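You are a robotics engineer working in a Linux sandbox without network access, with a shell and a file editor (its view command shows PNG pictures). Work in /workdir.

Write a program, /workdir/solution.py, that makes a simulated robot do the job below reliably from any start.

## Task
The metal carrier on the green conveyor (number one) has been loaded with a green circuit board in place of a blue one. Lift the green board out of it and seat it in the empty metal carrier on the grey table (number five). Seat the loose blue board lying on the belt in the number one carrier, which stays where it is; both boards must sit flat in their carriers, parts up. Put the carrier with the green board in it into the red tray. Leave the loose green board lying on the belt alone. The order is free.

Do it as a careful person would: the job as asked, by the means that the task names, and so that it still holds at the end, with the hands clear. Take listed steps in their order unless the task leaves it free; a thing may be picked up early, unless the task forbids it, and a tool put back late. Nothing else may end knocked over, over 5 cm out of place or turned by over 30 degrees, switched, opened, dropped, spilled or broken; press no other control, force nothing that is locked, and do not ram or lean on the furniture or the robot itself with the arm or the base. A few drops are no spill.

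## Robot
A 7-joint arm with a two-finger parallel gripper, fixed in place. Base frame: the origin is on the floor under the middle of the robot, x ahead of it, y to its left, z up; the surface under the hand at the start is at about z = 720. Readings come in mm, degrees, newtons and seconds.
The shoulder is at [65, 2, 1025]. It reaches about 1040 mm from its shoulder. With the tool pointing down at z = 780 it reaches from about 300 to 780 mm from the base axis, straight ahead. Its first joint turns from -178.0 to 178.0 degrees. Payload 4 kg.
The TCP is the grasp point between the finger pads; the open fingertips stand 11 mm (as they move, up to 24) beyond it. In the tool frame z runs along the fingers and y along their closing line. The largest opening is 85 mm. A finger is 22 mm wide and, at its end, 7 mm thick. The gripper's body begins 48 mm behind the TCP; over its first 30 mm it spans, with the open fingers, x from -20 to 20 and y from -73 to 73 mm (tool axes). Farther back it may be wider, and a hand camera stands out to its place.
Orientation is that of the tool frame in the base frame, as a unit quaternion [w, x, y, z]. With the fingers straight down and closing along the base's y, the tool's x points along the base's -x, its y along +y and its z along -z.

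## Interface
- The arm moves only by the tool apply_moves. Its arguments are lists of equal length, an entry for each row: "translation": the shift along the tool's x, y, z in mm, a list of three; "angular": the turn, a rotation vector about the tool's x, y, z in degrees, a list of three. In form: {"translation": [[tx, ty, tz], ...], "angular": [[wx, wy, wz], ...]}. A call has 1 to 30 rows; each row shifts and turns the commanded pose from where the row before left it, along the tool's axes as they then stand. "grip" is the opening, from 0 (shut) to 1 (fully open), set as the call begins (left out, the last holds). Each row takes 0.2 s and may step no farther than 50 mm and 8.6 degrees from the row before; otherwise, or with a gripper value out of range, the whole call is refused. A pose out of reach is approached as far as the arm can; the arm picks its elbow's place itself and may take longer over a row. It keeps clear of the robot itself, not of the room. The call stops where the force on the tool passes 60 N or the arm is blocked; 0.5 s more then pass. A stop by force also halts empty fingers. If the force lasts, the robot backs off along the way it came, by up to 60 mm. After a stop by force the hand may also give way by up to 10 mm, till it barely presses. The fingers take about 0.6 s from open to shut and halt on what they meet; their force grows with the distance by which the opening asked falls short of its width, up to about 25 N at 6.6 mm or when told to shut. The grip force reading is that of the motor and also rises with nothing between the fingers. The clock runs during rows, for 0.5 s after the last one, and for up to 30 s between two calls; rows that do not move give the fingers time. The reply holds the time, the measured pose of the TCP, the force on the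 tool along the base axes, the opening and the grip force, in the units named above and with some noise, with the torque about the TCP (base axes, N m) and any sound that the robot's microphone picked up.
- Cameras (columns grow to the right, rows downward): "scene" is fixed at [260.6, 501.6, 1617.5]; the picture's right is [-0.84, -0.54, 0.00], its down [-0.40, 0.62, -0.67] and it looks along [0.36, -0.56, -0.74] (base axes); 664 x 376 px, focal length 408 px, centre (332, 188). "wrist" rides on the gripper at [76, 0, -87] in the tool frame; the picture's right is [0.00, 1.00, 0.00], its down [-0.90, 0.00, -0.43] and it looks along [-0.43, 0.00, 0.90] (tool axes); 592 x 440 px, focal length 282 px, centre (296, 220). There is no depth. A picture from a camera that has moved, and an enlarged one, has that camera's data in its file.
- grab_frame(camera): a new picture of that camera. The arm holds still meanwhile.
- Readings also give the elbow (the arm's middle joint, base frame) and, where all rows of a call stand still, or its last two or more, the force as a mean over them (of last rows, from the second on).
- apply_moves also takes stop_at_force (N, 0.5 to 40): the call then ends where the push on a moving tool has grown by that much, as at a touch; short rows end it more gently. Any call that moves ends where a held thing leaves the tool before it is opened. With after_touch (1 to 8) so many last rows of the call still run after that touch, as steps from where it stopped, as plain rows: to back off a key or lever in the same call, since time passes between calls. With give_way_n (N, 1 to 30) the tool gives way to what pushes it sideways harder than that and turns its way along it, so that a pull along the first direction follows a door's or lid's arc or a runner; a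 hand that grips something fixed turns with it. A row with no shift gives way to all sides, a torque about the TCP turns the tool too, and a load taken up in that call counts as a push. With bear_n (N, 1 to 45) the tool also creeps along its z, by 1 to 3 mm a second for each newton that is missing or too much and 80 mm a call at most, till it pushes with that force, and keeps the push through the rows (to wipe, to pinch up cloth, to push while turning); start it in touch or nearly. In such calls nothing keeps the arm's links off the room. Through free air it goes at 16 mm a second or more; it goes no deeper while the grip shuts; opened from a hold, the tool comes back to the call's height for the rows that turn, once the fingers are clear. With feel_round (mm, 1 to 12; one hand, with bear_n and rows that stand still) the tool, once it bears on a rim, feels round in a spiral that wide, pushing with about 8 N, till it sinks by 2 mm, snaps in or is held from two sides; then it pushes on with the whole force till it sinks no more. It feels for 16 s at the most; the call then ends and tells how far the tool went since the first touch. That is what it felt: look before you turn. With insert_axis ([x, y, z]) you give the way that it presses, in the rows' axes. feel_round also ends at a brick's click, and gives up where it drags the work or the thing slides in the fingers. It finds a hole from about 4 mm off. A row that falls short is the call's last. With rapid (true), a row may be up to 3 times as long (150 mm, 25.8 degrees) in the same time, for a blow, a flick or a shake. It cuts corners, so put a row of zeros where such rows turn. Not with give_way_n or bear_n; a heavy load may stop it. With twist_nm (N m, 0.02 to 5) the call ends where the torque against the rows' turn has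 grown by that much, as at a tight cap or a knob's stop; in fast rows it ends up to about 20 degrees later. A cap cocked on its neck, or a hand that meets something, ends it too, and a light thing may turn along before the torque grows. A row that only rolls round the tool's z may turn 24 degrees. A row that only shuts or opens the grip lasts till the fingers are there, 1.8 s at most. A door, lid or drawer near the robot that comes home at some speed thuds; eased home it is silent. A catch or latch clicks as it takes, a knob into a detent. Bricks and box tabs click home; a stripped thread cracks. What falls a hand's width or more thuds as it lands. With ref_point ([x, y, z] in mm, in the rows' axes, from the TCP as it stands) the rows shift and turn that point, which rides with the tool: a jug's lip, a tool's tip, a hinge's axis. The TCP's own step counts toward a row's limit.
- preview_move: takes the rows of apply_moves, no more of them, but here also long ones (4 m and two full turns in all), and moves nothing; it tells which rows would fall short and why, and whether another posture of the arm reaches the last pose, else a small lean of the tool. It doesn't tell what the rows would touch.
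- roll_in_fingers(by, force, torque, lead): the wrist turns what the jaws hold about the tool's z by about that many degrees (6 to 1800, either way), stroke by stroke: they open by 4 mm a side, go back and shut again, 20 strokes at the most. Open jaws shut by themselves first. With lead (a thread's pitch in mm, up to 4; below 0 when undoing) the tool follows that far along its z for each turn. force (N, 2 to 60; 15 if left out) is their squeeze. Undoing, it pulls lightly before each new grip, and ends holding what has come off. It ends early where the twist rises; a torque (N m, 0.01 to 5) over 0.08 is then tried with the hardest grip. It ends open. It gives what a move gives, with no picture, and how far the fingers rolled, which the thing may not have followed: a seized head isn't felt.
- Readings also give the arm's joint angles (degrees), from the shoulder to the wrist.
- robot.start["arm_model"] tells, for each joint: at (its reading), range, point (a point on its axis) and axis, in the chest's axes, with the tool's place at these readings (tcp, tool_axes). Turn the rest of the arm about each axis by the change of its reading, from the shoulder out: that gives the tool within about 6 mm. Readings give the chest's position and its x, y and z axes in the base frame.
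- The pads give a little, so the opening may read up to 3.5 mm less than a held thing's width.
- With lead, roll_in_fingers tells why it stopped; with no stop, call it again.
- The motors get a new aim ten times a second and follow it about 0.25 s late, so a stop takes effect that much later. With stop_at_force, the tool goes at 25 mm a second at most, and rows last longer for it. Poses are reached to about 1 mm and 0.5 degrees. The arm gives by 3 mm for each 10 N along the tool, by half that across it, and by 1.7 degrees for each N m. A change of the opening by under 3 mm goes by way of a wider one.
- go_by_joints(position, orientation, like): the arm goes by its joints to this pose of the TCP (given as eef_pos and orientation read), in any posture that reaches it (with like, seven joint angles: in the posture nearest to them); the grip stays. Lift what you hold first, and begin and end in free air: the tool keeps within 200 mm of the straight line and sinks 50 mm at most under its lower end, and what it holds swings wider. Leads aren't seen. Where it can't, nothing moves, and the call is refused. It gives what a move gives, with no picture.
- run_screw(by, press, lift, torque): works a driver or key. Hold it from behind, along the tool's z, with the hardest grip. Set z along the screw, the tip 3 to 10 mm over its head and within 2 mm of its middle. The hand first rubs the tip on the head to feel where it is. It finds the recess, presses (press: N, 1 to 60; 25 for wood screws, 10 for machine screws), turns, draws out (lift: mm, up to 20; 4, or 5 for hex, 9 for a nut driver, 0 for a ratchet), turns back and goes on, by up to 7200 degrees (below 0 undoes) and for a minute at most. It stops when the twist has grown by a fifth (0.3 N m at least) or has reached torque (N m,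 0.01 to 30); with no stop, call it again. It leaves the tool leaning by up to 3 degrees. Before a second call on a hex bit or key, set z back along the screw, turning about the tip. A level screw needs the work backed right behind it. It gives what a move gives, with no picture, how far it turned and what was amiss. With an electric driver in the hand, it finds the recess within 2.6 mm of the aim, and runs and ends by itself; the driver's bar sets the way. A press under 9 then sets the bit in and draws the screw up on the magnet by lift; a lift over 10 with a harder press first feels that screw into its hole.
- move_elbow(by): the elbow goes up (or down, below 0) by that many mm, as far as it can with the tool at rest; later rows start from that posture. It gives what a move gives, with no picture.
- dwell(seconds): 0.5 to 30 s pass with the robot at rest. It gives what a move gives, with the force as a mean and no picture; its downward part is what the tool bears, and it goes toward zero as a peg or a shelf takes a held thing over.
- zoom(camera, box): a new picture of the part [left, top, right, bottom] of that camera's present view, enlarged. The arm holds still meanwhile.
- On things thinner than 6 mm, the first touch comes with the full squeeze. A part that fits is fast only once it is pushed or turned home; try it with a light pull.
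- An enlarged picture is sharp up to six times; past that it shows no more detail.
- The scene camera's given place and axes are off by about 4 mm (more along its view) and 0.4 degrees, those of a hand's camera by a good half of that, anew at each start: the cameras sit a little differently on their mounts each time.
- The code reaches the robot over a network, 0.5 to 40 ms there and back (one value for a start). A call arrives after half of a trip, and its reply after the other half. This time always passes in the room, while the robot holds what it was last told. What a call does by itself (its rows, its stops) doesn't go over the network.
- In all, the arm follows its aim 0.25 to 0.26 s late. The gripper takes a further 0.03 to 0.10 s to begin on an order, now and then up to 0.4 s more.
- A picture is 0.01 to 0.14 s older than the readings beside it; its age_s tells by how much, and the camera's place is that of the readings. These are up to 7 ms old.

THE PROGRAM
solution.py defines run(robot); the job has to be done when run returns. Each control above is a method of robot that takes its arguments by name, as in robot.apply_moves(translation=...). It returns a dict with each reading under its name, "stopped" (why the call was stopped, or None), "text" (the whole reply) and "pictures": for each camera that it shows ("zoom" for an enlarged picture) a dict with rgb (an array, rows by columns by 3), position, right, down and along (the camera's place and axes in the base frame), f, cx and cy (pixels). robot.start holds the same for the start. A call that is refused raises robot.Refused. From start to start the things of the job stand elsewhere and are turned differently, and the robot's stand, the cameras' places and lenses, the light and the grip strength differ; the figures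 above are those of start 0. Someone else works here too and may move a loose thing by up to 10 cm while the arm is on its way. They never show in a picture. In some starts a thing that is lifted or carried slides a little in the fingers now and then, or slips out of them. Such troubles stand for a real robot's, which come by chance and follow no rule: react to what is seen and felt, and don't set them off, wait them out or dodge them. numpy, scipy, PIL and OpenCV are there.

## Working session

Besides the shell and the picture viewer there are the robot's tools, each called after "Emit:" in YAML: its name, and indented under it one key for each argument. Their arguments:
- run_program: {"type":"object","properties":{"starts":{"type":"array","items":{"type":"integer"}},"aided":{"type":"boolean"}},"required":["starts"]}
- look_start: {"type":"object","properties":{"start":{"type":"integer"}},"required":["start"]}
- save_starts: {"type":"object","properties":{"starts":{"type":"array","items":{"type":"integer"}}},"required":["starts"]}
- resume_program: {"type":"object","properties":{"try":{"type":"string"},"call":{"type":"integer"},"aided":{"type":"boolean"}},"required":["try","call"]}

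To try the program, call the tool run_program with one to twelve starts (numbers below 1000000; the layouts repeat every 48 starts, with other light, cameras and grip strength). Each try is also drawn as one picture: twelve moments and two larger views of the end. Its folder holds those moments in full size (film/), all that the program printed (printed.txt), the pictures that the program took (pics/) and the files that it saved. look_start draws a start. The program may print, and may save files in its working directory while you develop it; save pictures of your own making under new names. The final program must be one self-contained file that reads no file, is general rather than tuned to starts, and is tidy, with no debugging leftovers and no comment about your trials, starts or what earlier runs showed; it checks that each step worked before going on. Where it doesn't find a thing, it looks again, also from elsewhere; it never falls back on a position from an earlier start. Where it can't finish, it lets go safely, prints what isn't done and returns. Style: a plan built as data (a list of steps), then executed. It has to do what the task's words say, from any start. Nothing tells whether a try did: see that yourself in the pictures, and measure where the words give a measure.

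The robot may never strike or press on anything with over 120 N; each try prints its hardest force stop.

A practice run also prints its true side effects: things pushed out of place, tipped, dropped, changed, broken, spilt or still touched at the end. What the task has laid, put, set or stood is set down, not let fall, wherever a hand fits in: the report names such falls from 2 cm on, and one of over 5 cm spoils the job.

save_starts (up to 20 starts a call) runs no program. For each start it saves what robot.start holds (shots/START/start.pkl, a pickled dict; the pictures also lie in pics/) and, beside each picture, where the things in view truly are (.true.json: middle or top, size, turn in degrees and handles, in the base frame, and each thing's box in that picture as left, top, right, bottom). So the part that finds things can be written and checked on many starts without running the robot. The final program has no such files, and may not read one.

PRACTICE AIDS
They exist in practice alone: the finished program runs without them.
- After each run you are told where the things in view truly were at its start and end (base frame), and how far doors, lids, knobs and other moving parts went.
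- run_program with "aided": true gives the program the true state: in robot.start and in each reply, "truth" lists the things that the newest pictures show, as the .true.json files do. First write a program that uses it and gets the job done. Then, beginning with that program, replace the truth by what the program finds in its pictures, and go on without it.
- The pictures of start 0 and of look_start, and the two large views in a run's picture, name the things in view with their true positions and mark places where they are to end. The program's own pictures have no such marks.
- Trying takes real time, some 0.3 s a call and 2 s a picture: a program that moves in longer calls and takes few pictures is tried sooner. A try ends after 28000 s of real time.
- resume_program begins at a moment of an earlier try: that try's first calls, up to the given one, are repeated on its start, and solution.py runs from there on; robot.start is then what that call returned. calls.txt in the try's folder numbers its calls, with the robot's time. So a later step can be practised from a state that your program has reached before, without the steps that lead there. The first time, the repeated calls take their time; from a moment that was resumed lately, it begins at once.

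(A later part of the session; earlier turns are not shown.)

```bash
cd /workdir && wc src/*.py && cat src/a_geo.py src/b_models.py src/c_cell.py
```

```text
   77   191  1573 src/a_geo.py
   61   466  3026 src/b_models.py
  135   855  5798 src/c_cell.py
  169  1051  8699 src/d_vision.py
   49   272  2258 src/e_marks.py
  168  1029  8499 src/f_arm.py
  142   926  7795 src/g_layout.py
  377  1977 18996 src/h_job.py
  196   850  8725 src/i_plan.py
   62   213  3285 src/z_dev.py
 1436  7830 68654 total
import itertools
from collections import namedtuple
from functools import lru_cache

import cv2
import numpy as np
from scipy import fft
from scipy.optimize import least_squares
from scipy.spatial.transform import Rotation

# ---------------------------------------------------------------- poses (4 x 4, mm and degrees)


def shift(x=0.0, y=0.0, z=0.0):
    pose = np.eye(4)
    pose[:3, 3] = x, y, z
    return pose


def turn(x=0.0, y=0.0, z=0.0):
    pose = np.eye(4)
    pose[:3, :3] = cv2.Rodrigues(np.radians([x, y, z], dtype=float))[0]
    return pose


def flat(x, y, z, yaw):
    return shift(x, y, z) @ turn(z=yaw)


def framed(origin, axes):
    pose = shift(*origin)
    pose[:3, :3] = np.transpose(axes)
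    return pose


def inv(pose):
    return np.linalg.inv(pose)


def put(pose, points):
    return np.asarray(points, float) @ pose[:3, :3].T + pose[:3, 3]


def angle_of(vector):
    return np.degrees(np.arctan2(vector[1], vector[0]))


def yaw_of(pose):
    return angle_of(pose[:2, 1]) - 90


def tilt_of(pose):
    return np.degrees(np.arccos(min(1.0, abs(pose[2, 2]))))


def wrap(angle, period=360):
    return (angle + period / 2) % period - period / 2


def twist(pose):
    return Rotation.from_matrix(pose[:3, :3]).as_rotvec(degrees=True)


def apart(a, b):
    return np.linalg.norm(a[:2, 3] - b[:2, 3])


def between(a, b, share):
    pose = a @ turn(*(share * twist(inv(a) @ b)))
    pose[:3, 3] = a[:3, 3] + share * (b[:3, 3] - a[:3, 3])
    return pose


def cuboid(x, y, z):
    return np.array(list(itertools.product(x, y, z)), float)


# ---------------------------------------------------------------- the parts
# A part's frame lies in the middle of its underside. An edge is a row of: a point, the normal
# towards the brighter side, and the direction from which the edge can be seen.

UP = np.array([0.0, 0.0, 1.0])
Model = namedtuple('Model', 'edges tone signed size period grain likely sure slack')


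def rectangle(x, y, z, sx, sy, bright=1, facing=0, pitch=1.5, corner=0.4):
    rows = []
    for nx, ny, depth, length in (1, 0, sx, sy), (-1, 0, sx, sy), (0, 1, sy, sx), (0, -1, sy, sx):
        half, out = length / 2 - corner, np.array([nx, ny, 0.0])
        for run in np.linspace(-half, half, max(2, round(2 * half / pitch))):
            point = (x, y, z) + out * depth / 2 + (ny * run, nx * run, 0)
            rows.append([*point, *(-bright * out), *(facing * out if facing else UP)])
    return np.array(rows)


def circle(x, y, z, diameter, bright=1, pitch=1.0):
    angles = np.linspace(0, 2 * np.pi, round(np.pi * diameter / pitch), endpoint=False)
    out = np.column_stack([np.cos(angles), np.sin(angles), 0 * angles])
    return np.hstack([(x, y, z) + out * diameter / 2, -bright * out, 0 * out + UP])


def mirrored(x, y):
    return list(itertools.product((-x, x), (-y, y)))


SOCKETS = ([(-23.5, y, 5.8, 9.65) for y in (-31, -19.45, -7.9, 3.6, 17.2, 30.5)]
           + [(24.5, y, 5.8, 22.15) for y in (-22, 1.55, 26)]
           + [(-9.5, 40.1, 9.65, 5.8), (1, 40.1, 9.65, 5.8), (-3, -40, 7.25, 5.8)])
CHIPS = [(6, 22, 3.9, 10.2), (-5, 13, 3.9, 6.2), (-15, 10, 3.9, 6.2), (9, 10.5, 3.9, 6.2)]
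BOARD_EDGES = np.vstack(
    [rectangle(x, y, 11, sx, sy) for x, y, sx, sy in SOCKETS]
    + [rectangle(x, y, 11, sx - 1.6, sy - 1.6, -1) for x, y, sx, sy in SOCKETS]
    + [rectangle(x, y, 3.2, sx, sy, -1) for x, y, sx, sy in CHIPS]
    + [circle(x, y, 1.6, 5.4, pitch=0.6) for x, y in mirrored(27.5, 43.5)]
    + [rectangle(1, -3, 3.2, 9.2, 9.2), circle(12, -37, 11, 13, -1)])
RIM_EDGES = np.vstack([rectangle(x, 0, 26, 2, 100, pitch=2) for x in (-33, 33)]
                      + [rectangle(0, y, 26, 12.8, 2, pitch=0.7) for y in (-49, 49)])
POST_EDGES = np.vstack([circle(x, y, 23, 8) for x, y in mirrored(27, 42)])
TRAY_EDGES = np.vstack([rectangle(0, 0, 34, 159.5, 119, facing=-1, pitch=3, corner=9),
                        rectangle(0, 0, 1, 159, 118, facing=1, pitch=3, corner=9)])

BOARD = Model(BOARD_EDGES, (1, 0, 0), True, (62, 94, 12), 360, grain=1.25, likely=0.15, sure=0.55, slack=0.2)
CARRIER = Model(np.vstack([RIM_EDGES, POST_EDGES]), (0.3, 0.4, 0.3), False, (68, 100, 26), 180,
                grain=1.6, likely=0.33, sure=0.7, slack=0.25)
RIM = CARRIER._replace(edges=RIM_EDGES)
TRAY = Model(TRAY_EDGES, (1, -0.5, -0.5), True, (160, 120, 35), 180, grain=2.5, likely=0.55, sure=0.85, slack=1.2)
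PINS, PRINT, SEAT, POCKET, TRAY_FLOOR = 1.0, 2.4, 23.0, 3.0, 4.0


def outline(model):
    x, y, z = model.size
    return cuboid((-x / 2, x / 2), (-y / 2, y / 2), (0, z))


def underside(model):
    return outline(model)[::2]


# ---------------------------------------------------------------- the hand (tool frame) and the arm's reach

SHOULDER, WRIST_BACK = np.array([60.0, 0.0, 1025.0]), 309.5
WIDEST, FINGER_HALF = 85.0, 11.0
EYE_TILT = 25.5


def fingertip(opening):
    """How far the fingertips stand beyond the TCP."""
    return np.sqrt(57.15 ** 2 - (opening / 2 - 5) ** 2) - 32.15


def finger_parts(opening):
    inner, tip = opening / 2, fingertip(opening)
    one = [np.vstack([cuboid((-11, 11), (inner, inner + 7), [tip]), cuboid((-11, 11), (inner, inner + 14), [tip - 38])]),
           cuboid((-13, 13), (inner, inner + 31), (tip - 52, tip - 36)),
           np.vstack([cuboid((-19, 19), (inner, inner + 14), [tip - 44]), cuboid((-19, 19), (7, 22), [-76])]),
           np.vstack([cuboid((-13, 13), (inner + 19, inner + 31), [tip - 44]), cuboid((-13, 13), (40, 70), [-80])])]
    palm = np.vstack([cuboid((-16, 16), (-22, 22), [-47]), cuboid((-16, 16), (-42, 42), [-78])])
    return one + [part * (1, -1, 1) for part in one] + [palm]


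BODY_PARTS = [cuboid((-38, 38), (-42, 42), (-135, -98)), cuboid((-52, -29), (-17, 17), (-116, -78)),
              cuboid((64, 102), (-17, 17), (-112, -78)), cuboid((35, 78), (-46, 46), (-160, -135))]


def skin(parts, pitch=9.0):
    """Points over convex parts that are given by their corners."""
    points = np.vstack([np.linspace(a, b, int(np.linalg.norm(a - b) / pitch) + 2)
                        for part in parts for a, b in itertools.combinations(part, 2)])
    return np.vstack([*parts, points[np.unique(points // pitch, axis=0, return_index=True)[1]]])


@lru_cache(maxsize=None)
def hand_points(opening):
    return skin(finger_parts(opening) + BODY_PARTS)


@lru_cache(maxsize=None)
def tip_points(opening):
    ends = cuboid((-FINGER_HALF, FINGER_HALF), (opening / 2, opening / 2 + 7), fingertip(opening) - np.array([0, 12]))
    return skin([ends, ends * (1, -1, 1)], 1.2)


def aimed(heading, lean):
    """Fingers down, leaning towards the heading, with the camera on that side."""
    return turn(z=heading) @ turn(y=-lean) @ turn(x=180)


def wrist_of(tool):
    return tool[:3, 3] - WRIST_BACK * tool[:3, 2] - SHOULDER


def heading_of(tool):
    return angle_of(tool[:2, 1]) + 90


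def off_radial(tool):
    return wrap(heading_of(tool) - angle_of(wrist_of(tool)))


def within_reach(tool, near=310.0, far=727.0):
    """The pose, shifted on the level towards or away from the shoulder as far as the arm needs."""
    wrist = wrist_of(tool)
    out = np.hypot(*wrist[:2])
    fitting = np.clip(out, *np.sqrt(np.maximum(np.square([near, far]) - wrist[2] ** 2, 280 ** 2)))
    return shift(*(wrist[:2] * (fitting / out - 1))) @ tool


def arm_ease(tool):
    """1 where the arm stands at ease, 0 at its limits, less beyond them."""
    stretch = np.linalg.norm(wrist_of(tool))
    return min(1.0, (725 - stretch) / 20, (stretch - 310) / 40, (125 - abs(off_radial(tool))) / 25)


# ---------------------------------------------------------------- the cell
# Its frame lies under the emergency stop, x towards the conveyor. A block is: x, y, its two sizes, yaw, top.

TABLE, BELT, YELLOW_LINE, STOP_CAP = 720.0, 850.0, -154.0, 803.0
ZONES = {TABLE: ((-400, 0), (-820, -50)), BELT: ((165, 335), (-850, 330))}
BANKS = {TABLE: (-330, -60), BELT: (200, 300)}
NEAR_CLAMP = [(123, -530, 66, 70, 45, 892), (157, -559, 38, 46, 0, 880), (145, -475, 48, 104, 0, 864),
              (120, -495, 24, 24, 0, 914), (148, -528, 24, 24, 0, 914)]
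FAR_CLAMP = [(372, -228, 66, 70, 45, 892), (324, -202, 42, 46, 0, 880), (358, -273, 88, 96, 0, 864),
             (378, -244, 75, 26, -42, 914), (375, -138, 54, 78, 0, 877)]
FURNITURE = ([(4.5, -459, 8, 750, 0, 822), (-45, 169, 204, 446, 0, 793), (0, 0, 48, 48, 0, 815),
              (27, -850, 45, 50, 0, 1400), (-190, -875, 410, 60, 0, 1100),
              (98, -100, 78, 1500, 0, 897), (146, -100, 20, 1500, 0, 854), (400, -100, 112, 1500, 0, 854)]
             + [(x, y + along, *rest) for along in (0, 500) for x, y, *rest in NEAR_CLAMP]
             + [(x, y + along, *rest) for along in (0, -500) for x, y, *rest in FAR_CLAMP])
CARRIER_PARTS = ([(x, 0, 2, 100, 0, SEAT + POCKET) for x in (-33, 33)]
                 + [(0, y, 13, 2, 0, SEAT + POCKET) for y in (-49, 49)]
                 + [(x, y, 8, 8, 0, SEAT) for x, y in mirrored(27, 42)])
LOW_AIR = [(-200, -100, 400, 1500, 0, TABLE + 25), (250, -100, 190, 1500, 0, BELT + 5)]


def blocks_at(pose, blocks):
    blocks = np.array(blocks, float)
    blocks[:, :2] = put(pose, blocks[:, :3] * (1, 1, 0))[:, :2]
    blocks[:, 4] += yaw_of(pose)
    blocks[:, 5] += pose[2, 3]
    return blocks


def solid(model):
    x, y, z = model.size
    if model is TRAY:
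        return ([(side * (x / 2 - 2), 0, 4, y, 0, z) for side in (-1, 1)]
                + [(0, side * (y / 2 - 2), x, 4, 0, z) for side in (-1, 1)])
    return [(0, 0, x, y, 0, z)]


def gaps(points, block):
    """How far the points lie outside a block, along each of its axes."""
    x, y, sx, sy, yaw, top = block
    local = ((points[:, 0] - x) + 1j * (points[:, 1] - y)) * np.exp(-1j * np.radians(yaw))
    return np.array([abs(local.real) - sx / 2, abs(local.imag) - sy / 2, points[:, 2] - top])


def clearance(points, blocks, enough):
    """The least distance from the points to the blocks, counted up to what is enough."""
    least = enough
    for block in blocks:
        low = points[points[:, 2] < block[-1] + least]
        if len(low):
            least = min(least, np.sqrt((np.maximum(gaps(low, block), 0) ** 2).sum(0).min()))
    return least


def sinking(points, blocks):
    """How far the points have to rise to be out of the blocks."""
    outside = np.hstack([gaps(points, block) for block in blocks])
    return np.max(-outside[2, (outside[:2] < 0.7).all(0)], initial=0)
```

```bash
cd /workdir && cat src/d_vision.py src/e_marks.py
```

```text
# ---------------------------------------------------------------- seeing


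class View:
    """A picture, its camera, and what the hand and its load hide of it."""

    def __init__(self, picture, mount=np.eye(4), screens=()):
        self.rgb = np.ascontiguousarray(picture['rgb'], np.uint8)
        self.given = framed(picture['position'], [picture[axis] for axis in ('right', 'down', 'along')])
        self.pose = self.given @ mount
        self.f, self.centre = picture['f'], np.array([picture['cx'], picture['cy']]) - 0.5
        self.free = np.zeros(self.rgb.shape[:2], np.float32)
        self.free[2:-2, 2:-2] = 1
        self.hide(screens)

    def hide(self, screens):
        for corners in screens:
            cv2.fillConvexPoly(self.free, cv2.convexHull(self.project(corners).astype(np.int32)), 0)

    def project(self, points, camera=None):
        local = put(inv(self.pose if camera is None else camera), points)
        return self.centre + self.f * local[..., :2] / np.maximum(local[..., 2:], 5)

    def ground(self, pixels, z):
        rays = np.insert((np.asarray(pixels) - self.centre) / self.f, 2, 1, axis=-1) @ self.pose[:3, :3].T
        return self.pose[:3, 3] + rays * (z - self.pose[2, 3]) / rays[..., 2:]

    def scale(self, pose):
        return self.f / max(50.0, (inv(self.pose) @ pose)[2, 3])

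    def tone(self, model, blur):
        return cv2.GaussianBlur(self.rgb @ np.float32(model.tone), (0, 0), blur)

    def sample(self, image, pixels):
        where = np.float32(pixels).reshape(len(pixels), -1, 2)
        return cv2.remap(image, where, None, cv2.INTER_LINEAR).reshape(pixels.shape[:-1] + image.shape[2:])

    def shows(self, points):
        return self.sample(self.free, self.project(points)) > 0.99

    def facing(self, model, pose):
        eye = put(inv(pose), self.pose[:3, 3])
        return model.edges[((eye - model.edges[:, :3]) * model.edges[:, 6:]).sum(1) > 0]


def sweep(view, model, guess, reach, swing, grain, allowed=None):
    """Match the model's edges to the picture within reach and swing of a guess; the best poses first."""
    size = fft.next_fast_len(int(2 * (reach + np.hypot(*model.size[:2]) / 2) / grain) + 4)
    axis = (np.arange(size) - size // 2) * grain
    plane = np.dstack([*np.meshgrid(axis, axis), np.zeros((size, size))])
    image = view.tone(model, max(0.4, 0.5 * grain * view.scale(guess)))
    order = 1 if model.signed else 2
    layers = {}
    for z in np.unique(model.edges[:, 2]):
        pixels = view.project(put(guess, plane + z * UP))
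        gy, gx = np.gradient(cv2.GaussianBlur(view.sample(image, pixels), (0, 0), 0.7))
        clear = cv2.erode(view.sample(view.free, pixels), np.ones((3, 3))) > 0.99
        layers[z] = fft.fft2(clear * ((gx + 1j * gy) / np.sqrt(gx ** 2 + gy ** 2 + 9)) ** order)
    best, yaws = np.full((size, size), -1.0), np.zeros((size, size))
    count = int(np.ceil(min(swing, model.period / 2) / (2.2 * grain)))
    for yaw in np.linspace(-1, 1, 2 * count + 1) * min(swing, model.period / 2):
        edges, spin, total = view.facing(model, guess @ turn(z=yaw)), np.exp(1j * np.radians(yaw)), 0
        for z in np.unique(edges[:, 2]):
            layer = edges[edges[:, 2] == z]
            spots = (layer[:, 0] + 1j * layer[:, 1]) * spin / grain
            stamp = np.zeros((size, size), np.complex64)
            np.add.at(stamp, (np.rint(spots.imag).astype(int), np.rint(spots.real).astype(int)),
                      ((layer[:, 3] + 1j * layer[:, 4]) * spin) ** order)
            total = total + layers[z] * fft.fft2(stamp).conj()
        score = fft.ifft2(total).real / len(edges)
        yaws[score > best] = yaw
        best = np.maximum(best, score)
    best[np.abs(plane).max(-1) > reach] = -1
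    if allowed:
        best[~allowed(put(guess, plane))] = -1
    found = []
    while len(found) < 3 and best.max() > 0:
        row, column = np.unravel_index(best.argmax(), best.shape)
        found.append((best[row, column], guess @ flat(axis[column], axis[row], 0, yaws[row, column])))
        best[np.hypot(*np.meshgrid(axis - axis[column], axis - axis[row])) < 50] = -1
    return found


Trace = namedtuple('Trace', 'points pixels normals weights')


def trace(view, model, pose, span):
    """For each edge point in sight, the picture's edge within a span (mm) across it."""
    edges = view.facing(model, pose)
    edges = edges[view.shows(put(pose, edges[:, :3]))]
    if len(edges) < 20:
        return None
    points, normals = edges[:, :3], edges[:, 3:6]
    pixels = view.project(put(pose, points))
    along = view.project(put(pose, points + np.cross(normals, UP))) - pixels
    across = along[:, ::-1] * (1, -1) / np.linalg.norm(along, axis=1, keepdims=True)
    wide = max(1.2, span * view.scale(pose))
    steps = np.arange(-round(2 * wide) - 2, round(2 * wide) + 3) / 2
    lines = pixels[:, None] + steps[:, None] * across[:, None]
    image = view.tone(model, 0.7)
    slope = view.sample(image, lines + across[:, None] / 2) - view.sample(image, lines - across[:, None] / 2)
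    slope = slope if model.signed else np.abs(slope)
    left, middle, right = slope[:, :-2], slope[:, 1:-1], slope[:, 2:]
    merit = np.sqrt(np.maximum(middle, 0)) * ((middle >= left) & (middle > right)) * np.exp(-(steps[1:-1] / wide) ** 2)
    peak = np.arange(len(points)), merit.argmax(1)
    left, middle, right = left[peak], middle[peak], right[peak]
    offset = steps[1:-1][peak[1]] + np.clip((right - left) / np.maximum(2 * middle - left - right, 1e-6), -1, 1) / 4
    weights = (merit[peak] > 0) * middle ** 2 / (middle ** 2 + 16)
    return Trace(points, pixels + offset[:, None] * across, across, weights)


def misfit(view, traced, pose, camera=None):
    return ((view.project(put(pose, traced.points), camera) - traced.pixels) * traced.normals).sum(1)


def nudge(values):
    x, y, yaw, z, roll, pitch = np.pad(values, (0, 6 - len(values)))
    return shift(x, y, z) @ turn(roll, pitch, yaw)


def fit(view, model, pose, freedom=3, spans=(1.5, 1.0, 0.6, 0.5)):
    """Settle a pose on the picture's edges. Gives the share of them that agree, and the pose."""
    for span in spans:
        traced = trace(view, model, pose, span)
        if traced is None:
            return 0.0, pose
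        tight = max(0.4, 0.3 * span * view.scale(pose))
        step = least_squares(lambda v: np.r_[traced.weights * misfit(view, traced, pose @ nudge(v)), 0.3 * v],
                             np.zeros(freedom), loss='cauchy', f_scale=tight, max_nfev=8).x
        pose = pose @ nudge(step)
    close = np.abs(misfit(view, traced, pose)) < max(0.6, model.slack * view.scale(pose))
    return float(np.mean(close * traced.weights)), pose


def locate(view, model, guess, reach=14, swing=9):
    """Match finely near a guess, then fit. Gives the share of edges that agree, and the pose."""
    found = sweep(view, model, guess, reach, swing, 0.45 * model.grain)
    if not found:
        return 0.0, guess
    return fit(view, model, found[0][1], 3, (5, 3, 3)) if model is TRAY else fit(view, model, found[0][1], 6)


def landmarks(view):
    spots, marks = cv2.SIFT_create(contrastThreshold=0.02).detectAndCompute(view.rgb[..., 0].copy(), np.uint8(view.free))
    return np.reshape([spot.pt for spot in spots], (-1, 2)), marks


def locate_by_print(view, earlier, earlier_pose):
    """Like locate, for a board at any turn and tilt, by the small parts that an earlier view showed on it."""
    (before, old), (now, new) = landmarks(earlier), landmarks(view)
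    if min(len(before), len(now)) < 20:
        return 0.0, earlier_pose
    on_board = put(inv(earlier_pose), earlier.ground(before, earlier_pose[2, 3] + PRINT)) * (1, 1, 0)
    pairs = [(best.queryIdx, best.trainIdx) for best, second in cv2.BFMatcher().knnMatch(old, new, 2)
             if best.distance < 0.8 * second.distance and (np.abs(on_board[best.queryIdx, :2]) < (20, 46)).all()]
    if len(pairs) < 12:
        return 0.0, earlier_pose
    points, pixels = on_board[[a for a, _ in pairs]], now[[b for _, b in pairs]]
    agree = cv2.findHomography(points[:, :2], pixels, cv2.RANSAC, 3.0)[1].ravel() > 0
    if agree.sum() < 10:
        return 0.0, earlier_pose
    _, turns, shifts, _ = cv2.solvePnPGeneric(points[agree], (pixels[agree] - view.centre) / view.f, np.eye(3), None,
                                              flags=cv2.SOLVEPNP_IPPE)
    poses = [view.pose @ shift(*place.ravel()) @ turn(*np.degrees(spin.ravel())) @ shift(z=-PRINT)
             for spin, place in zip(turns, shifts)]
    fits = [fit(view, BOARD, pose, 6, (2.5, 1.5, 1.0, 0.6, 0.5)) for pose in poses if pose[2, 2] > 0.3]
    return max(fits, key=lambda result: result[0], default=(0.0, earlier_pose))


def colours(view):
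    hue, saturation, value = cv2.cvtColor(view.rgb, cv2.COLOR_RGB2HSV).transpose(2, 0, 1)
    vivid = (saturation > 95) & (value > 60) & (view.free > 0)
    return vivid & (hue > 17) & (hue < 34), vivid & ((hue < 9) | (hue > 171))


def find_yellow_line(view):
    """A frame that is turned like the cell's and lies right but for its place along the line."""
    points = view.ground(np.argwhere(colours(view)[0])[:, ::-1], TABLE)[:, :2]
    points = points[np.linalg.norm(points, axis=1) < 1000]
    if len(points) < 100:
        return None

    def on_line(angle):
        offsets = points @ (np.cos(angle), np.sin(angle))
        counts, limits = np.histogram(offsets, np.arange(-1000, 1000, 4))
        return np.abs(offsets - limits[np.convolve(counts, np.ones(3), 'same').argmax()] - 2) < 8

    points = points[max(map(on_line, np.radians(np.arange(0, 180, 0.5))), key=np.sum)]
    middle = points.mean(0)
    along, across = np.linalg.svd(points - middle, full_matrices=False)[2]
    if np.ptp(points @ along) < 250:
        return None
    return flat(*middle, 0, angle_of(across * np.sign(across @ middle))) @ shift(-YELLOW_LINE)


def find_cell(view, line):
    """The cell's frame, from the red cap with a yellow collar that stands beside the line."""
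    yellow, red = colours(view)
    count, labels, stats, centres = cv2.connectedComponentsWithStats(np.uint8(red))
    for index in range(1, count):
        spot = view.ground(centres[index], STOP_CAP)
        x, y, _ = put(inv(line), spot)
        area = stats[index, cv2.CC_STAT_AREA] / view.scale(shift(*spot)) ** 2
        if abs(x) < 25 and 900 < area < 2800:
            around = cv2.dilate(np.uint8(labels == index), np.ones((7, 7))) > 0
            if (around & yellow).sum() > 15 and view.free[around].all():
                return line @ shift(0, y)
    return None


def colour_of(view, board):
    """'blue' or 'green', by the bare strips of a board."""
    spots = cuboid(np.linspace(-17, 17, 18), np.linspace(-45, 45, 46), [1.6])
    spots = put(board, spots)
    _, green, blue = view.sample(np.float32(view.rgb), view.project(spots))[view.shows(spots)].T
    return 'blue' if np.percentile(blue - green, 80) > np.percentile(green - blue, 80) else 'green'
```

```bash
cd /workdir && cat src/f_arm.py src/g_layout.py
```

```text
# ---------------------------------------------------------------- moving


    """The step did not work, and may be tried anew."""


class Lost(Exception):
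    """The step cannot be done."""


def raised(pose, height):
    return shift(z=height) @ pose


def leg(start, goal, pace, reach=True):
    """Poses from start to goal, easing in and out. The hand turns by way of its outward heading."""
    swing = off_radial(goal) - off_radial(start) + wrap(angle_of(wrist_of(goal)) - angle_of(wrist_of(start)))
    if abs(swing) > 270:
        swing = wrap(swing)
    unswung = goal.copy()
    unswung[:3, :3] = (turn(z=-swing) @ goal)[:3, :3]
    turning = np.hypot(swing, np.linalg.norm(twist(inv(start) @ unswung)))
    rows = int(np.ceil(1.57 * max(np.linalg.norm((goal - start)[:3, 3]) / pace, turning / min(7.5, 2 + pace / 5))))
    poses = []
    for share in (1 - np.cos(np.linspace(0, np.pi, rows + 1)[1:])) / 2:
        pose = between(start, unswung, share)
        pose[:3, :3] = (turn(z=share * swing) @ pose)[:3, :3]
        poses.append(within_reach(pose) if reach else pose)
    return poses


Stance = namedtuple('Stance', 'joints tool jacobian elbow')


class Chain:
    """Foresees how the joints follow the hand: they turn as little as they can at each step."""

    def __init__(self, start):
        self.model = start['arm_model']
        self.chest = framed(start['chest position'], start['chest axes'])

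    def stance(self, joints):
        link, points, axes = self.chest, [], []
        for angle, point, axis in zip(np.subtract(joints, self.model['at']), self.model['point'], self.model['axis']):
            points.append(put(link, point))
            axes.append(link[:3, :3] @ axis)
            link = link @ shift(*point) @ turn(*np.multiply(axis, angle)) @ shift(*np.negative(point))
        tool = link @ framed(self.model['tcp'], self.model['tool_axes'])
        jacobian = np.hstack([np.cross(axes, tool[:3, 3] - points) / 1000, axes]).T
        return Stance(np.array(joints), tool, jacobian, points[3][2])

    def step(self, stance, tool):
        error = np.r_[np.degrees((tool - stance.tool)[:3, 3] / 1000), twist(tool @ inv(stance.tool))]
        damped = stance.jacobian @ stance.jacobian.T + 1e-5 * np.eye(6)
        return self.stance(stance.joints + stance.jacobian.T @ np.linalg.solve(damped, error))

    def comfort(self, stance, poses=()):
        """1 or more if the joints keep off their ends, the wrist stays bent and the elbow high along the poses."""
        stances = list(itertools.accumulate(poses, self.step, initial=stance))
        joints = np.array([each.joints for each in stances])
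        room = np.array(self.model['range'])[:, 1] - np.abs(joints)
        return min(1.25, np.delete(room, 3, axis=1).min() / 15, joints[:, 5].min() / 22,
                   (min(each.elbow for each in stances) - 1000) / 50)

    def swivels(self, stance, sense):
        """Stances with the hand at rest and the elbow ever higher (sense 1) or lower (sense -1)."""
        rest = stance.tool
        for _ in range(14):
            free = 10 * np.linalg.svd(stance.jacobian)[2][-1]
            stance = max((self.step(self.stance(stance.joints + way), rest) for way in (free, -free)),
                         key=lambda each: sense * each.elbow)
            yield stance


class Arm:
    """The robot's controls, in poses of the base frame. tool is the measured pose, aim the commanded one."""

    def __init__(self, robot):
        self.robot, self.chain = robot, Chain(robot.start)
        self.note(robot.start)
        self.aim = self.tool

    def note(self, reply):
        self.tool = shift(*reply['eef_pos'])
        self.tool[:3, :3] = Rotation.from_quat(np.roll(reply['orientation'], -1)).as_matrix()
        self.opening, self.joints, self.stopped = reply['grip_width'], reply['joint angles'], reply['stopped']

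    def follow(self, poses, **options):
        """A row to each pose in turn, till something stops the arm."""
        self.stopped = None
        while poses and not self.stopped:
            last, rows = self.aim, []
            while poses and len(rows) < 30:
                row = inv(last) @ poses[0]
                excess = max(np.linalg.norm(row[:3, 3]) / 48, np.linalg.norm(twist(row)) / 8.3)
                if excess > 1:
                    row = between(np.eye(4), row, 1 / np.ceil(excess))
                else:
                    poses = poses[1:]
                rows.append(row)
                last = last @ row
            self.note(self.robot.apply_moves(translation=[row[:3, 3].tolist() for row in rows],
                                             angular=[twist(row).tolist() for row in rows], **options))
            miss = np.linalg.norm((self.tool - last)[:3, 3])
            self.aim = self.tool if self.stopped or miss > 2.5 else between(last, self.tool, 0.3)
            if not self.stopped and miss > 25:
                self.stopped = 'the arm fell short'

    def set_elbow(self, poses):
        """Raise or lower the elbow where that lets the arm follow the poses in more comfort."""
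        for _ in range(2):
            now = self.chain.stance(self.joints)
            comfort = self.chain.comfort(now, poses)
            if comfort >= 1:
                return
            merit, rise = max((self.chain.comfort(other, poses) - abs(other.elbow - now.elbow) / 2000,
                               other.elbow - now.elbow)
                              for sense in (1, -1) for other in self.chain.swivels(now, sense))
            if merit < comfort + 0.15:
                return
            self.note(self.robot.move_elbow(by=float(rise)))

    def grip(self, opening):
        self.note(self.robot.apply_moves(translation=[[0, 0, 0]] * 3, angular=[[0, 0, 0]] * 3,
                                         grip=float(np.clip(opening / WIDEST, 0, 1))))

    def swing_to(self, tool):
        """Go by the joints, into the posture with the elbow up and a little to the left."""
        like = [35 + angle_of(tool[:2, 3]), 20, 60, 90, -20, 80, 20]
        orientation = np.roll(Rotation.from_matrix(tool[:3, :3]).as_quat(), 1)
        self.note(self.robot.go_by_joints(position=tool[:3, 3].tolist(), orientation=orientation.tolist(),
                                          like=[float(angle) for angle in like]))
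        self.aim = self.tool


# ---------------------------------------------------------------- ways to hold the parts

Grip = namedtuple('Grip', 'tool width merit')
SPREAD, SLACK, EASED = 14, 8, 3.3


def pinch(x, y, z, heading, lean, width, merit):
    """A grip about a point of a part, with the fingertips' lowest edge at the point's height."""
    sine, cosine = np.sin(np.radians(lean)), np.cos(np.radians(lean))
    ahead = np.sign(lean) * (FINGER_HALF * cosine - 3) if abs(lean) > 15 else 0
    place = flat(x, y, z + FINGER_HALF * abs(sine), heading) @ shift(ahead)
    return Grip(place @ aimed(0, lean) @ shift(z=-fingertip(width)), width, merit)


BY_ROWS = [pinch(0.5, y, 1.5, heading, lean, 54, 1 - abs(y) / 70 - abs(lean - 25) / 100)
           for heading in (-90, 90) for lean in range(20, 50, 5) for y in (0, -11, 11, -21, 21)]
BY_END = [pinch(-4.2, 40.1, 3.4, heading, lean, 6, 0.8 - abs(lean - 25) / 100)
          for heading in (0, 180) for lean in (-40, -30, -20, -10, 0, 10, *range(20, 55, 5))]
BY_ONE_ROW = [pinch(x, y, 3.4, heading, lean, 6, 0.6 - abs(lean - 25) / 100)
              for heading in (-90, 90) for lean in (-20, -5, 10, 25, 35, 45)
              for x, y in ((24.5, -17), (24.5, 1.5), (24.5, 26), (-23.5, -19.5), (-23.5, 3.6))]
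BY_ROW_ENDS = [pinch(x, y, 2.0, heading, lean, width, 0.5 - abs(lean - 30) / 100)
               for x, y, width, heading, lean in ((-24.5, -0.2, 71, 0, 30), (-22.5, -0.2, 71, 0, 35), (-21, -0.2, 71, 0, 45),
                                                  (26, 2, 70, 180, 40), (24.5, 2, 70, 180, 45), (24, 2, 70, 180, 50),
                                                  (27, 2, 70, 0, 30), (-24, -0.2, 71, 180, 30))]
ANY_BOARD_GRIP = BY_ROWS + BY_END + BY_ONE_ROW + BY_ROW_ENDS
BY_WALLS = [pinch(0, y, 6, heading, lean, 68, (1 - abs(y) / 50 - abs(lean) / 150) * (1 if lean >= 0 else 0.4))
            for heading in (-90, 90) for lean in (-25, -12, 0, 12, 25) for y in (0, -15, 15, -28, 28)]
BY_ONE_WALL = [pinch(x, y, 8, heading, lean, 2, 0.5 - abs(y) / 150 - lean / 150)
               for heading in (-90, 90) for lean in (0, 25) for x in (-33, 33) for y in (0, -18, 18)]




# ---------------------------------------------------------------- where the things lie, and the room they leave

Thing = namedtuple('Thing', 'label model colour surfaces rests')
THINGS = {'one': Thing('carrier one', CARRIER, None, (BELT,), (0.0,)),
          'five': Thing('carrier five', CARRIER, None, (TABLE,), (0.0,)),
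          'tray': Thing('the red tray', TRAY, None, (TABLE,), (0.0,)),
          'green': Thing('the green board', BOARD, 'green', (TABLE, BELT), (PINS, SEAT)),
          'blue': Thing('the blue board', BOARD, 'blue', (BELT, TABLE), (PINS, SEAT)),
          'spare': Thing('the loose green board', BOARD, 'green', (BELT,), (PINS,))}
DUE = {'five': 'green', 'one': 'blue'}
SPOTS = {TABLE: ((-150, -125, -100), range(-700, -120, 25)), BELT: ((215, 235, 255, 275), range(-600, 250, 25))}

Target = namedtuple('Target', 'pose merit')
Goal = namedtuple('Goal', 'targets into outlook', defaults=(None, None))
Choice = namedtuple('Choice', 'score grip target')


def margin(points, blocks):
    """1 where the points are well clear of the blocks, 0 where they all but touch."""
    return max(0.0, clearance(points, blocks, 12) - 2) / 10


class Layout:
    """The cell's frame, the poses of the things in it, and poses of the hand that have given trouble."""

    def __init__(self, cell, poses, shunned=()):
        self.cell, self.poses, self.shunned = cell, poses, list(shunned)

    def surface_under(self, pose):
        return BELT if (inv(self.cell) @ pose)[0, 3] > 70 else TABLE

    def to_bank(self, pose, surface):
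        """The shift across the cell that brings a pose well over a surface."""
        x = (inv(self.cell) @ pose)[0, 3]
        return shift(*(self.cell[:3, 0] * (np.clip(x, *BANKS[surface]) - x)))

    def in_tray(self, pose):
        return 'tray' in self.poses and (np.abs((inv(self.poses['tray']) @ pose)[:2, 3]) < (70, 50)).all()

    def rest_under(self, name, pose):
        """The level at which the thing would lie flat, at or near this pose."""
        floor = self.surface_under(pose) + TRAY_FLOOR * (name != 'tray' and self.in_tray(pose))
        return min((floor + rest for rest in THINGS[name].rests), key=lambda level: abs(level - pose[2, 3]))

    def lies_flat(self, name, pose, within=1.4):
        return np.abs(put(pose, underside(THINGS[name].model))[:, 2] - self.rest_under(name, pose)).max() < within

    def stack(self, name):
        """The thing, with the board or carrier that lies right on or under it."""
        def bears(carrier, board):
            place = (inv(self.poses[carrier]) @ self.poses[board])[:3, 3]
            return carrier in DUE and THINGS[board].colour and (np.abs(place - SEAT * UP) < (42, 58, 17)).all()

        return [other for other in self.poses if other == name or bears(name, other) or bears(other, name)]

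    def is_burdened(self, carrier):
        """Whether a board lies or leans on the carrier."""
        block = blocks_at(self.poses[carrier], [(0, 0, *CARRIER.size[:2], 0, 60)])
        return any(clearance(put(pose, skin([underside(BOARD)])), block, 1) < 1
                   for name, pose in self.poses.items() if THINGS[name].colour)

    def blocks(self, *skip):
        things = [blocks_at(pose, solid(THINGS[name].model)) for name, pose in self.poses.items() if name not in skip]
        return np.vstack([blocks_at(self.cell, FURNITURE), *things])

    def ease(self, tool, opening, blocks):
        """From 0 to 1, how much room arm and hand have in a pose."""
        arm = arm_ease(tool)
        if arm <= 0:
            return 0.0
        hand = put(tool, hand_points(round(opening)))
        troubles = sum(apart(tool, other) < 25 and np.linalg.norm(twist(inv(tool) @ other)) < 13
                       for other in self.shunned)
        above_floor = np.clip((hand[:, 2].min() - self.surface_under(tool)) / 2, 0, 1)
        return arm * margin(hand, blocks) * above_floor * 0.75 ** troubles

    def takes(self, name, grips):
        """The grips, each as deep as a carrier under the thing allows, and rated for its room and its bite."""
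        pose, blocks, rated = self.poses[name], self.blocks(*self.stack(name)), []
        bed = [block for other in self.stack(name) if other != name and other in DUE
               for block in blocks_at(self.poses[other], CARRIER_PARTS)]
        for tool, width, merit in grips:
            tips = put(tool, np.vstack([tip_points(width + gap) for gap in (0, SPREAD / 2, SPREAD)]))
            rise = sinking(put(pose, tips), bed) if bed else 0
            bite = THINGS[name].model.size[2] - tips[:, 2].min() - rise
            tool = shift(z=rise) @ tool
            merit *= np.clip((bite - 5) / 3, 0, 1) * self.ease(pose @ tool, width + SPREAD, blocks)
            rated.append(Grip(tool, width, merit))
        return rated

    def choose(self, name, grips, goal):
        """The grip and target that leave most room, also for what is to follow."""
        model, grips = THINGS[name].model, sorted(grips, key=lambda grip: -grip.merit)
        blocks = self.blocks(goal.into, *(self.stack(name) if model is CARRIER else [name]))
        shape, best = skin([outline(model)]), Choice(0.0, None, None)
        for target in sorted(goal.targets, key=lambda target: -target.merit):
            if grips[0].merit * target.merit <= best.score:
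                break
            merit, here = target.merit * margin(put(target.pose, shape), blocks), best
            for grip in grips:
                if grip.merit * merit <= here.score:
                    break
                score = grip.merit * merit * self.ease(target.pose @ grip.tool, grip.width + SLACK, blocks)
                if score > here.score:
                    here = Choice(score, grip, target.pose)
            if goal.outlook and here is not best:
                outlook = goal.outlook(Layout(self.cell, {**self.poses, name: target.pose}, self.shunned), name)
                here = here._replace(score=here.score * outlook)
            if here.score > best.score:
                best = here
        return best

    def seats(self, board):
        carrier = next(carrier for carrier in DUE if DUE[carrier] == board)
        return Goal([Target(self.poses[carrier] @ flat(0, 0, SEAT, yaw), 1.0) for yaw in (0, 180)], carrier)

    def tray_places(self, _):
        lengthwise = itertools.product((0, -10, 10), (0, -4, 4), (90, 80, 100, 70, 110))
        crosswise = itertools.product((0, -12, 12, -22, 22), [0], [0])
        return Goal([Target(self.poses['tray'] @ flat(x, y, TRAY_FLOOR, yaw + flip),
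                            1 - (abs(x) + abs(y) + abs(yaw - 90) / 5) / 200)
                     for x, y, yaw in (*lengthwise, *crosswise) for flip in (0, 180)])

    def free_spots(self, name):
        """Places on the surface under a thing, the nearer and the less turned the better."""
        thing, pose = THINGS[name], self.poses[name]
        surface = self.surface_under(pose) if thing.model is BOARD else TABLE
        spots = [self.cell @ flat(x, y, surface + thing.rests[0], yaw)
                 for x, y, yaw in itertools.product(*SPOTS[surface], range(0, 360, 15))]
        return Goal([Target(spot, np.exp(-(apart(spot, pose) + abs(wrap(yaw_of(spot) - yaw_of(pose)))) / 900))
                     for spot in spots if apart(spot, pose) < 280 and not self.in_tray(spot)])

    def handy_spots(self, name):
        return self.free_spots(name)._replace(outlook=Layout.handiness)

    def handiness(self, name):
        """From 0 to 1, how well a board can be seated from where it lies, or a carrier be loaded and lifted."""
        if name in DUE:
            return self.handiness(DUE[name]) * max(grip.merit for grip in self.takes(name, BY_WALLS))
        return self.choose(name, self.takes(name, BY_ROWS), self.seats(name)).score
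```

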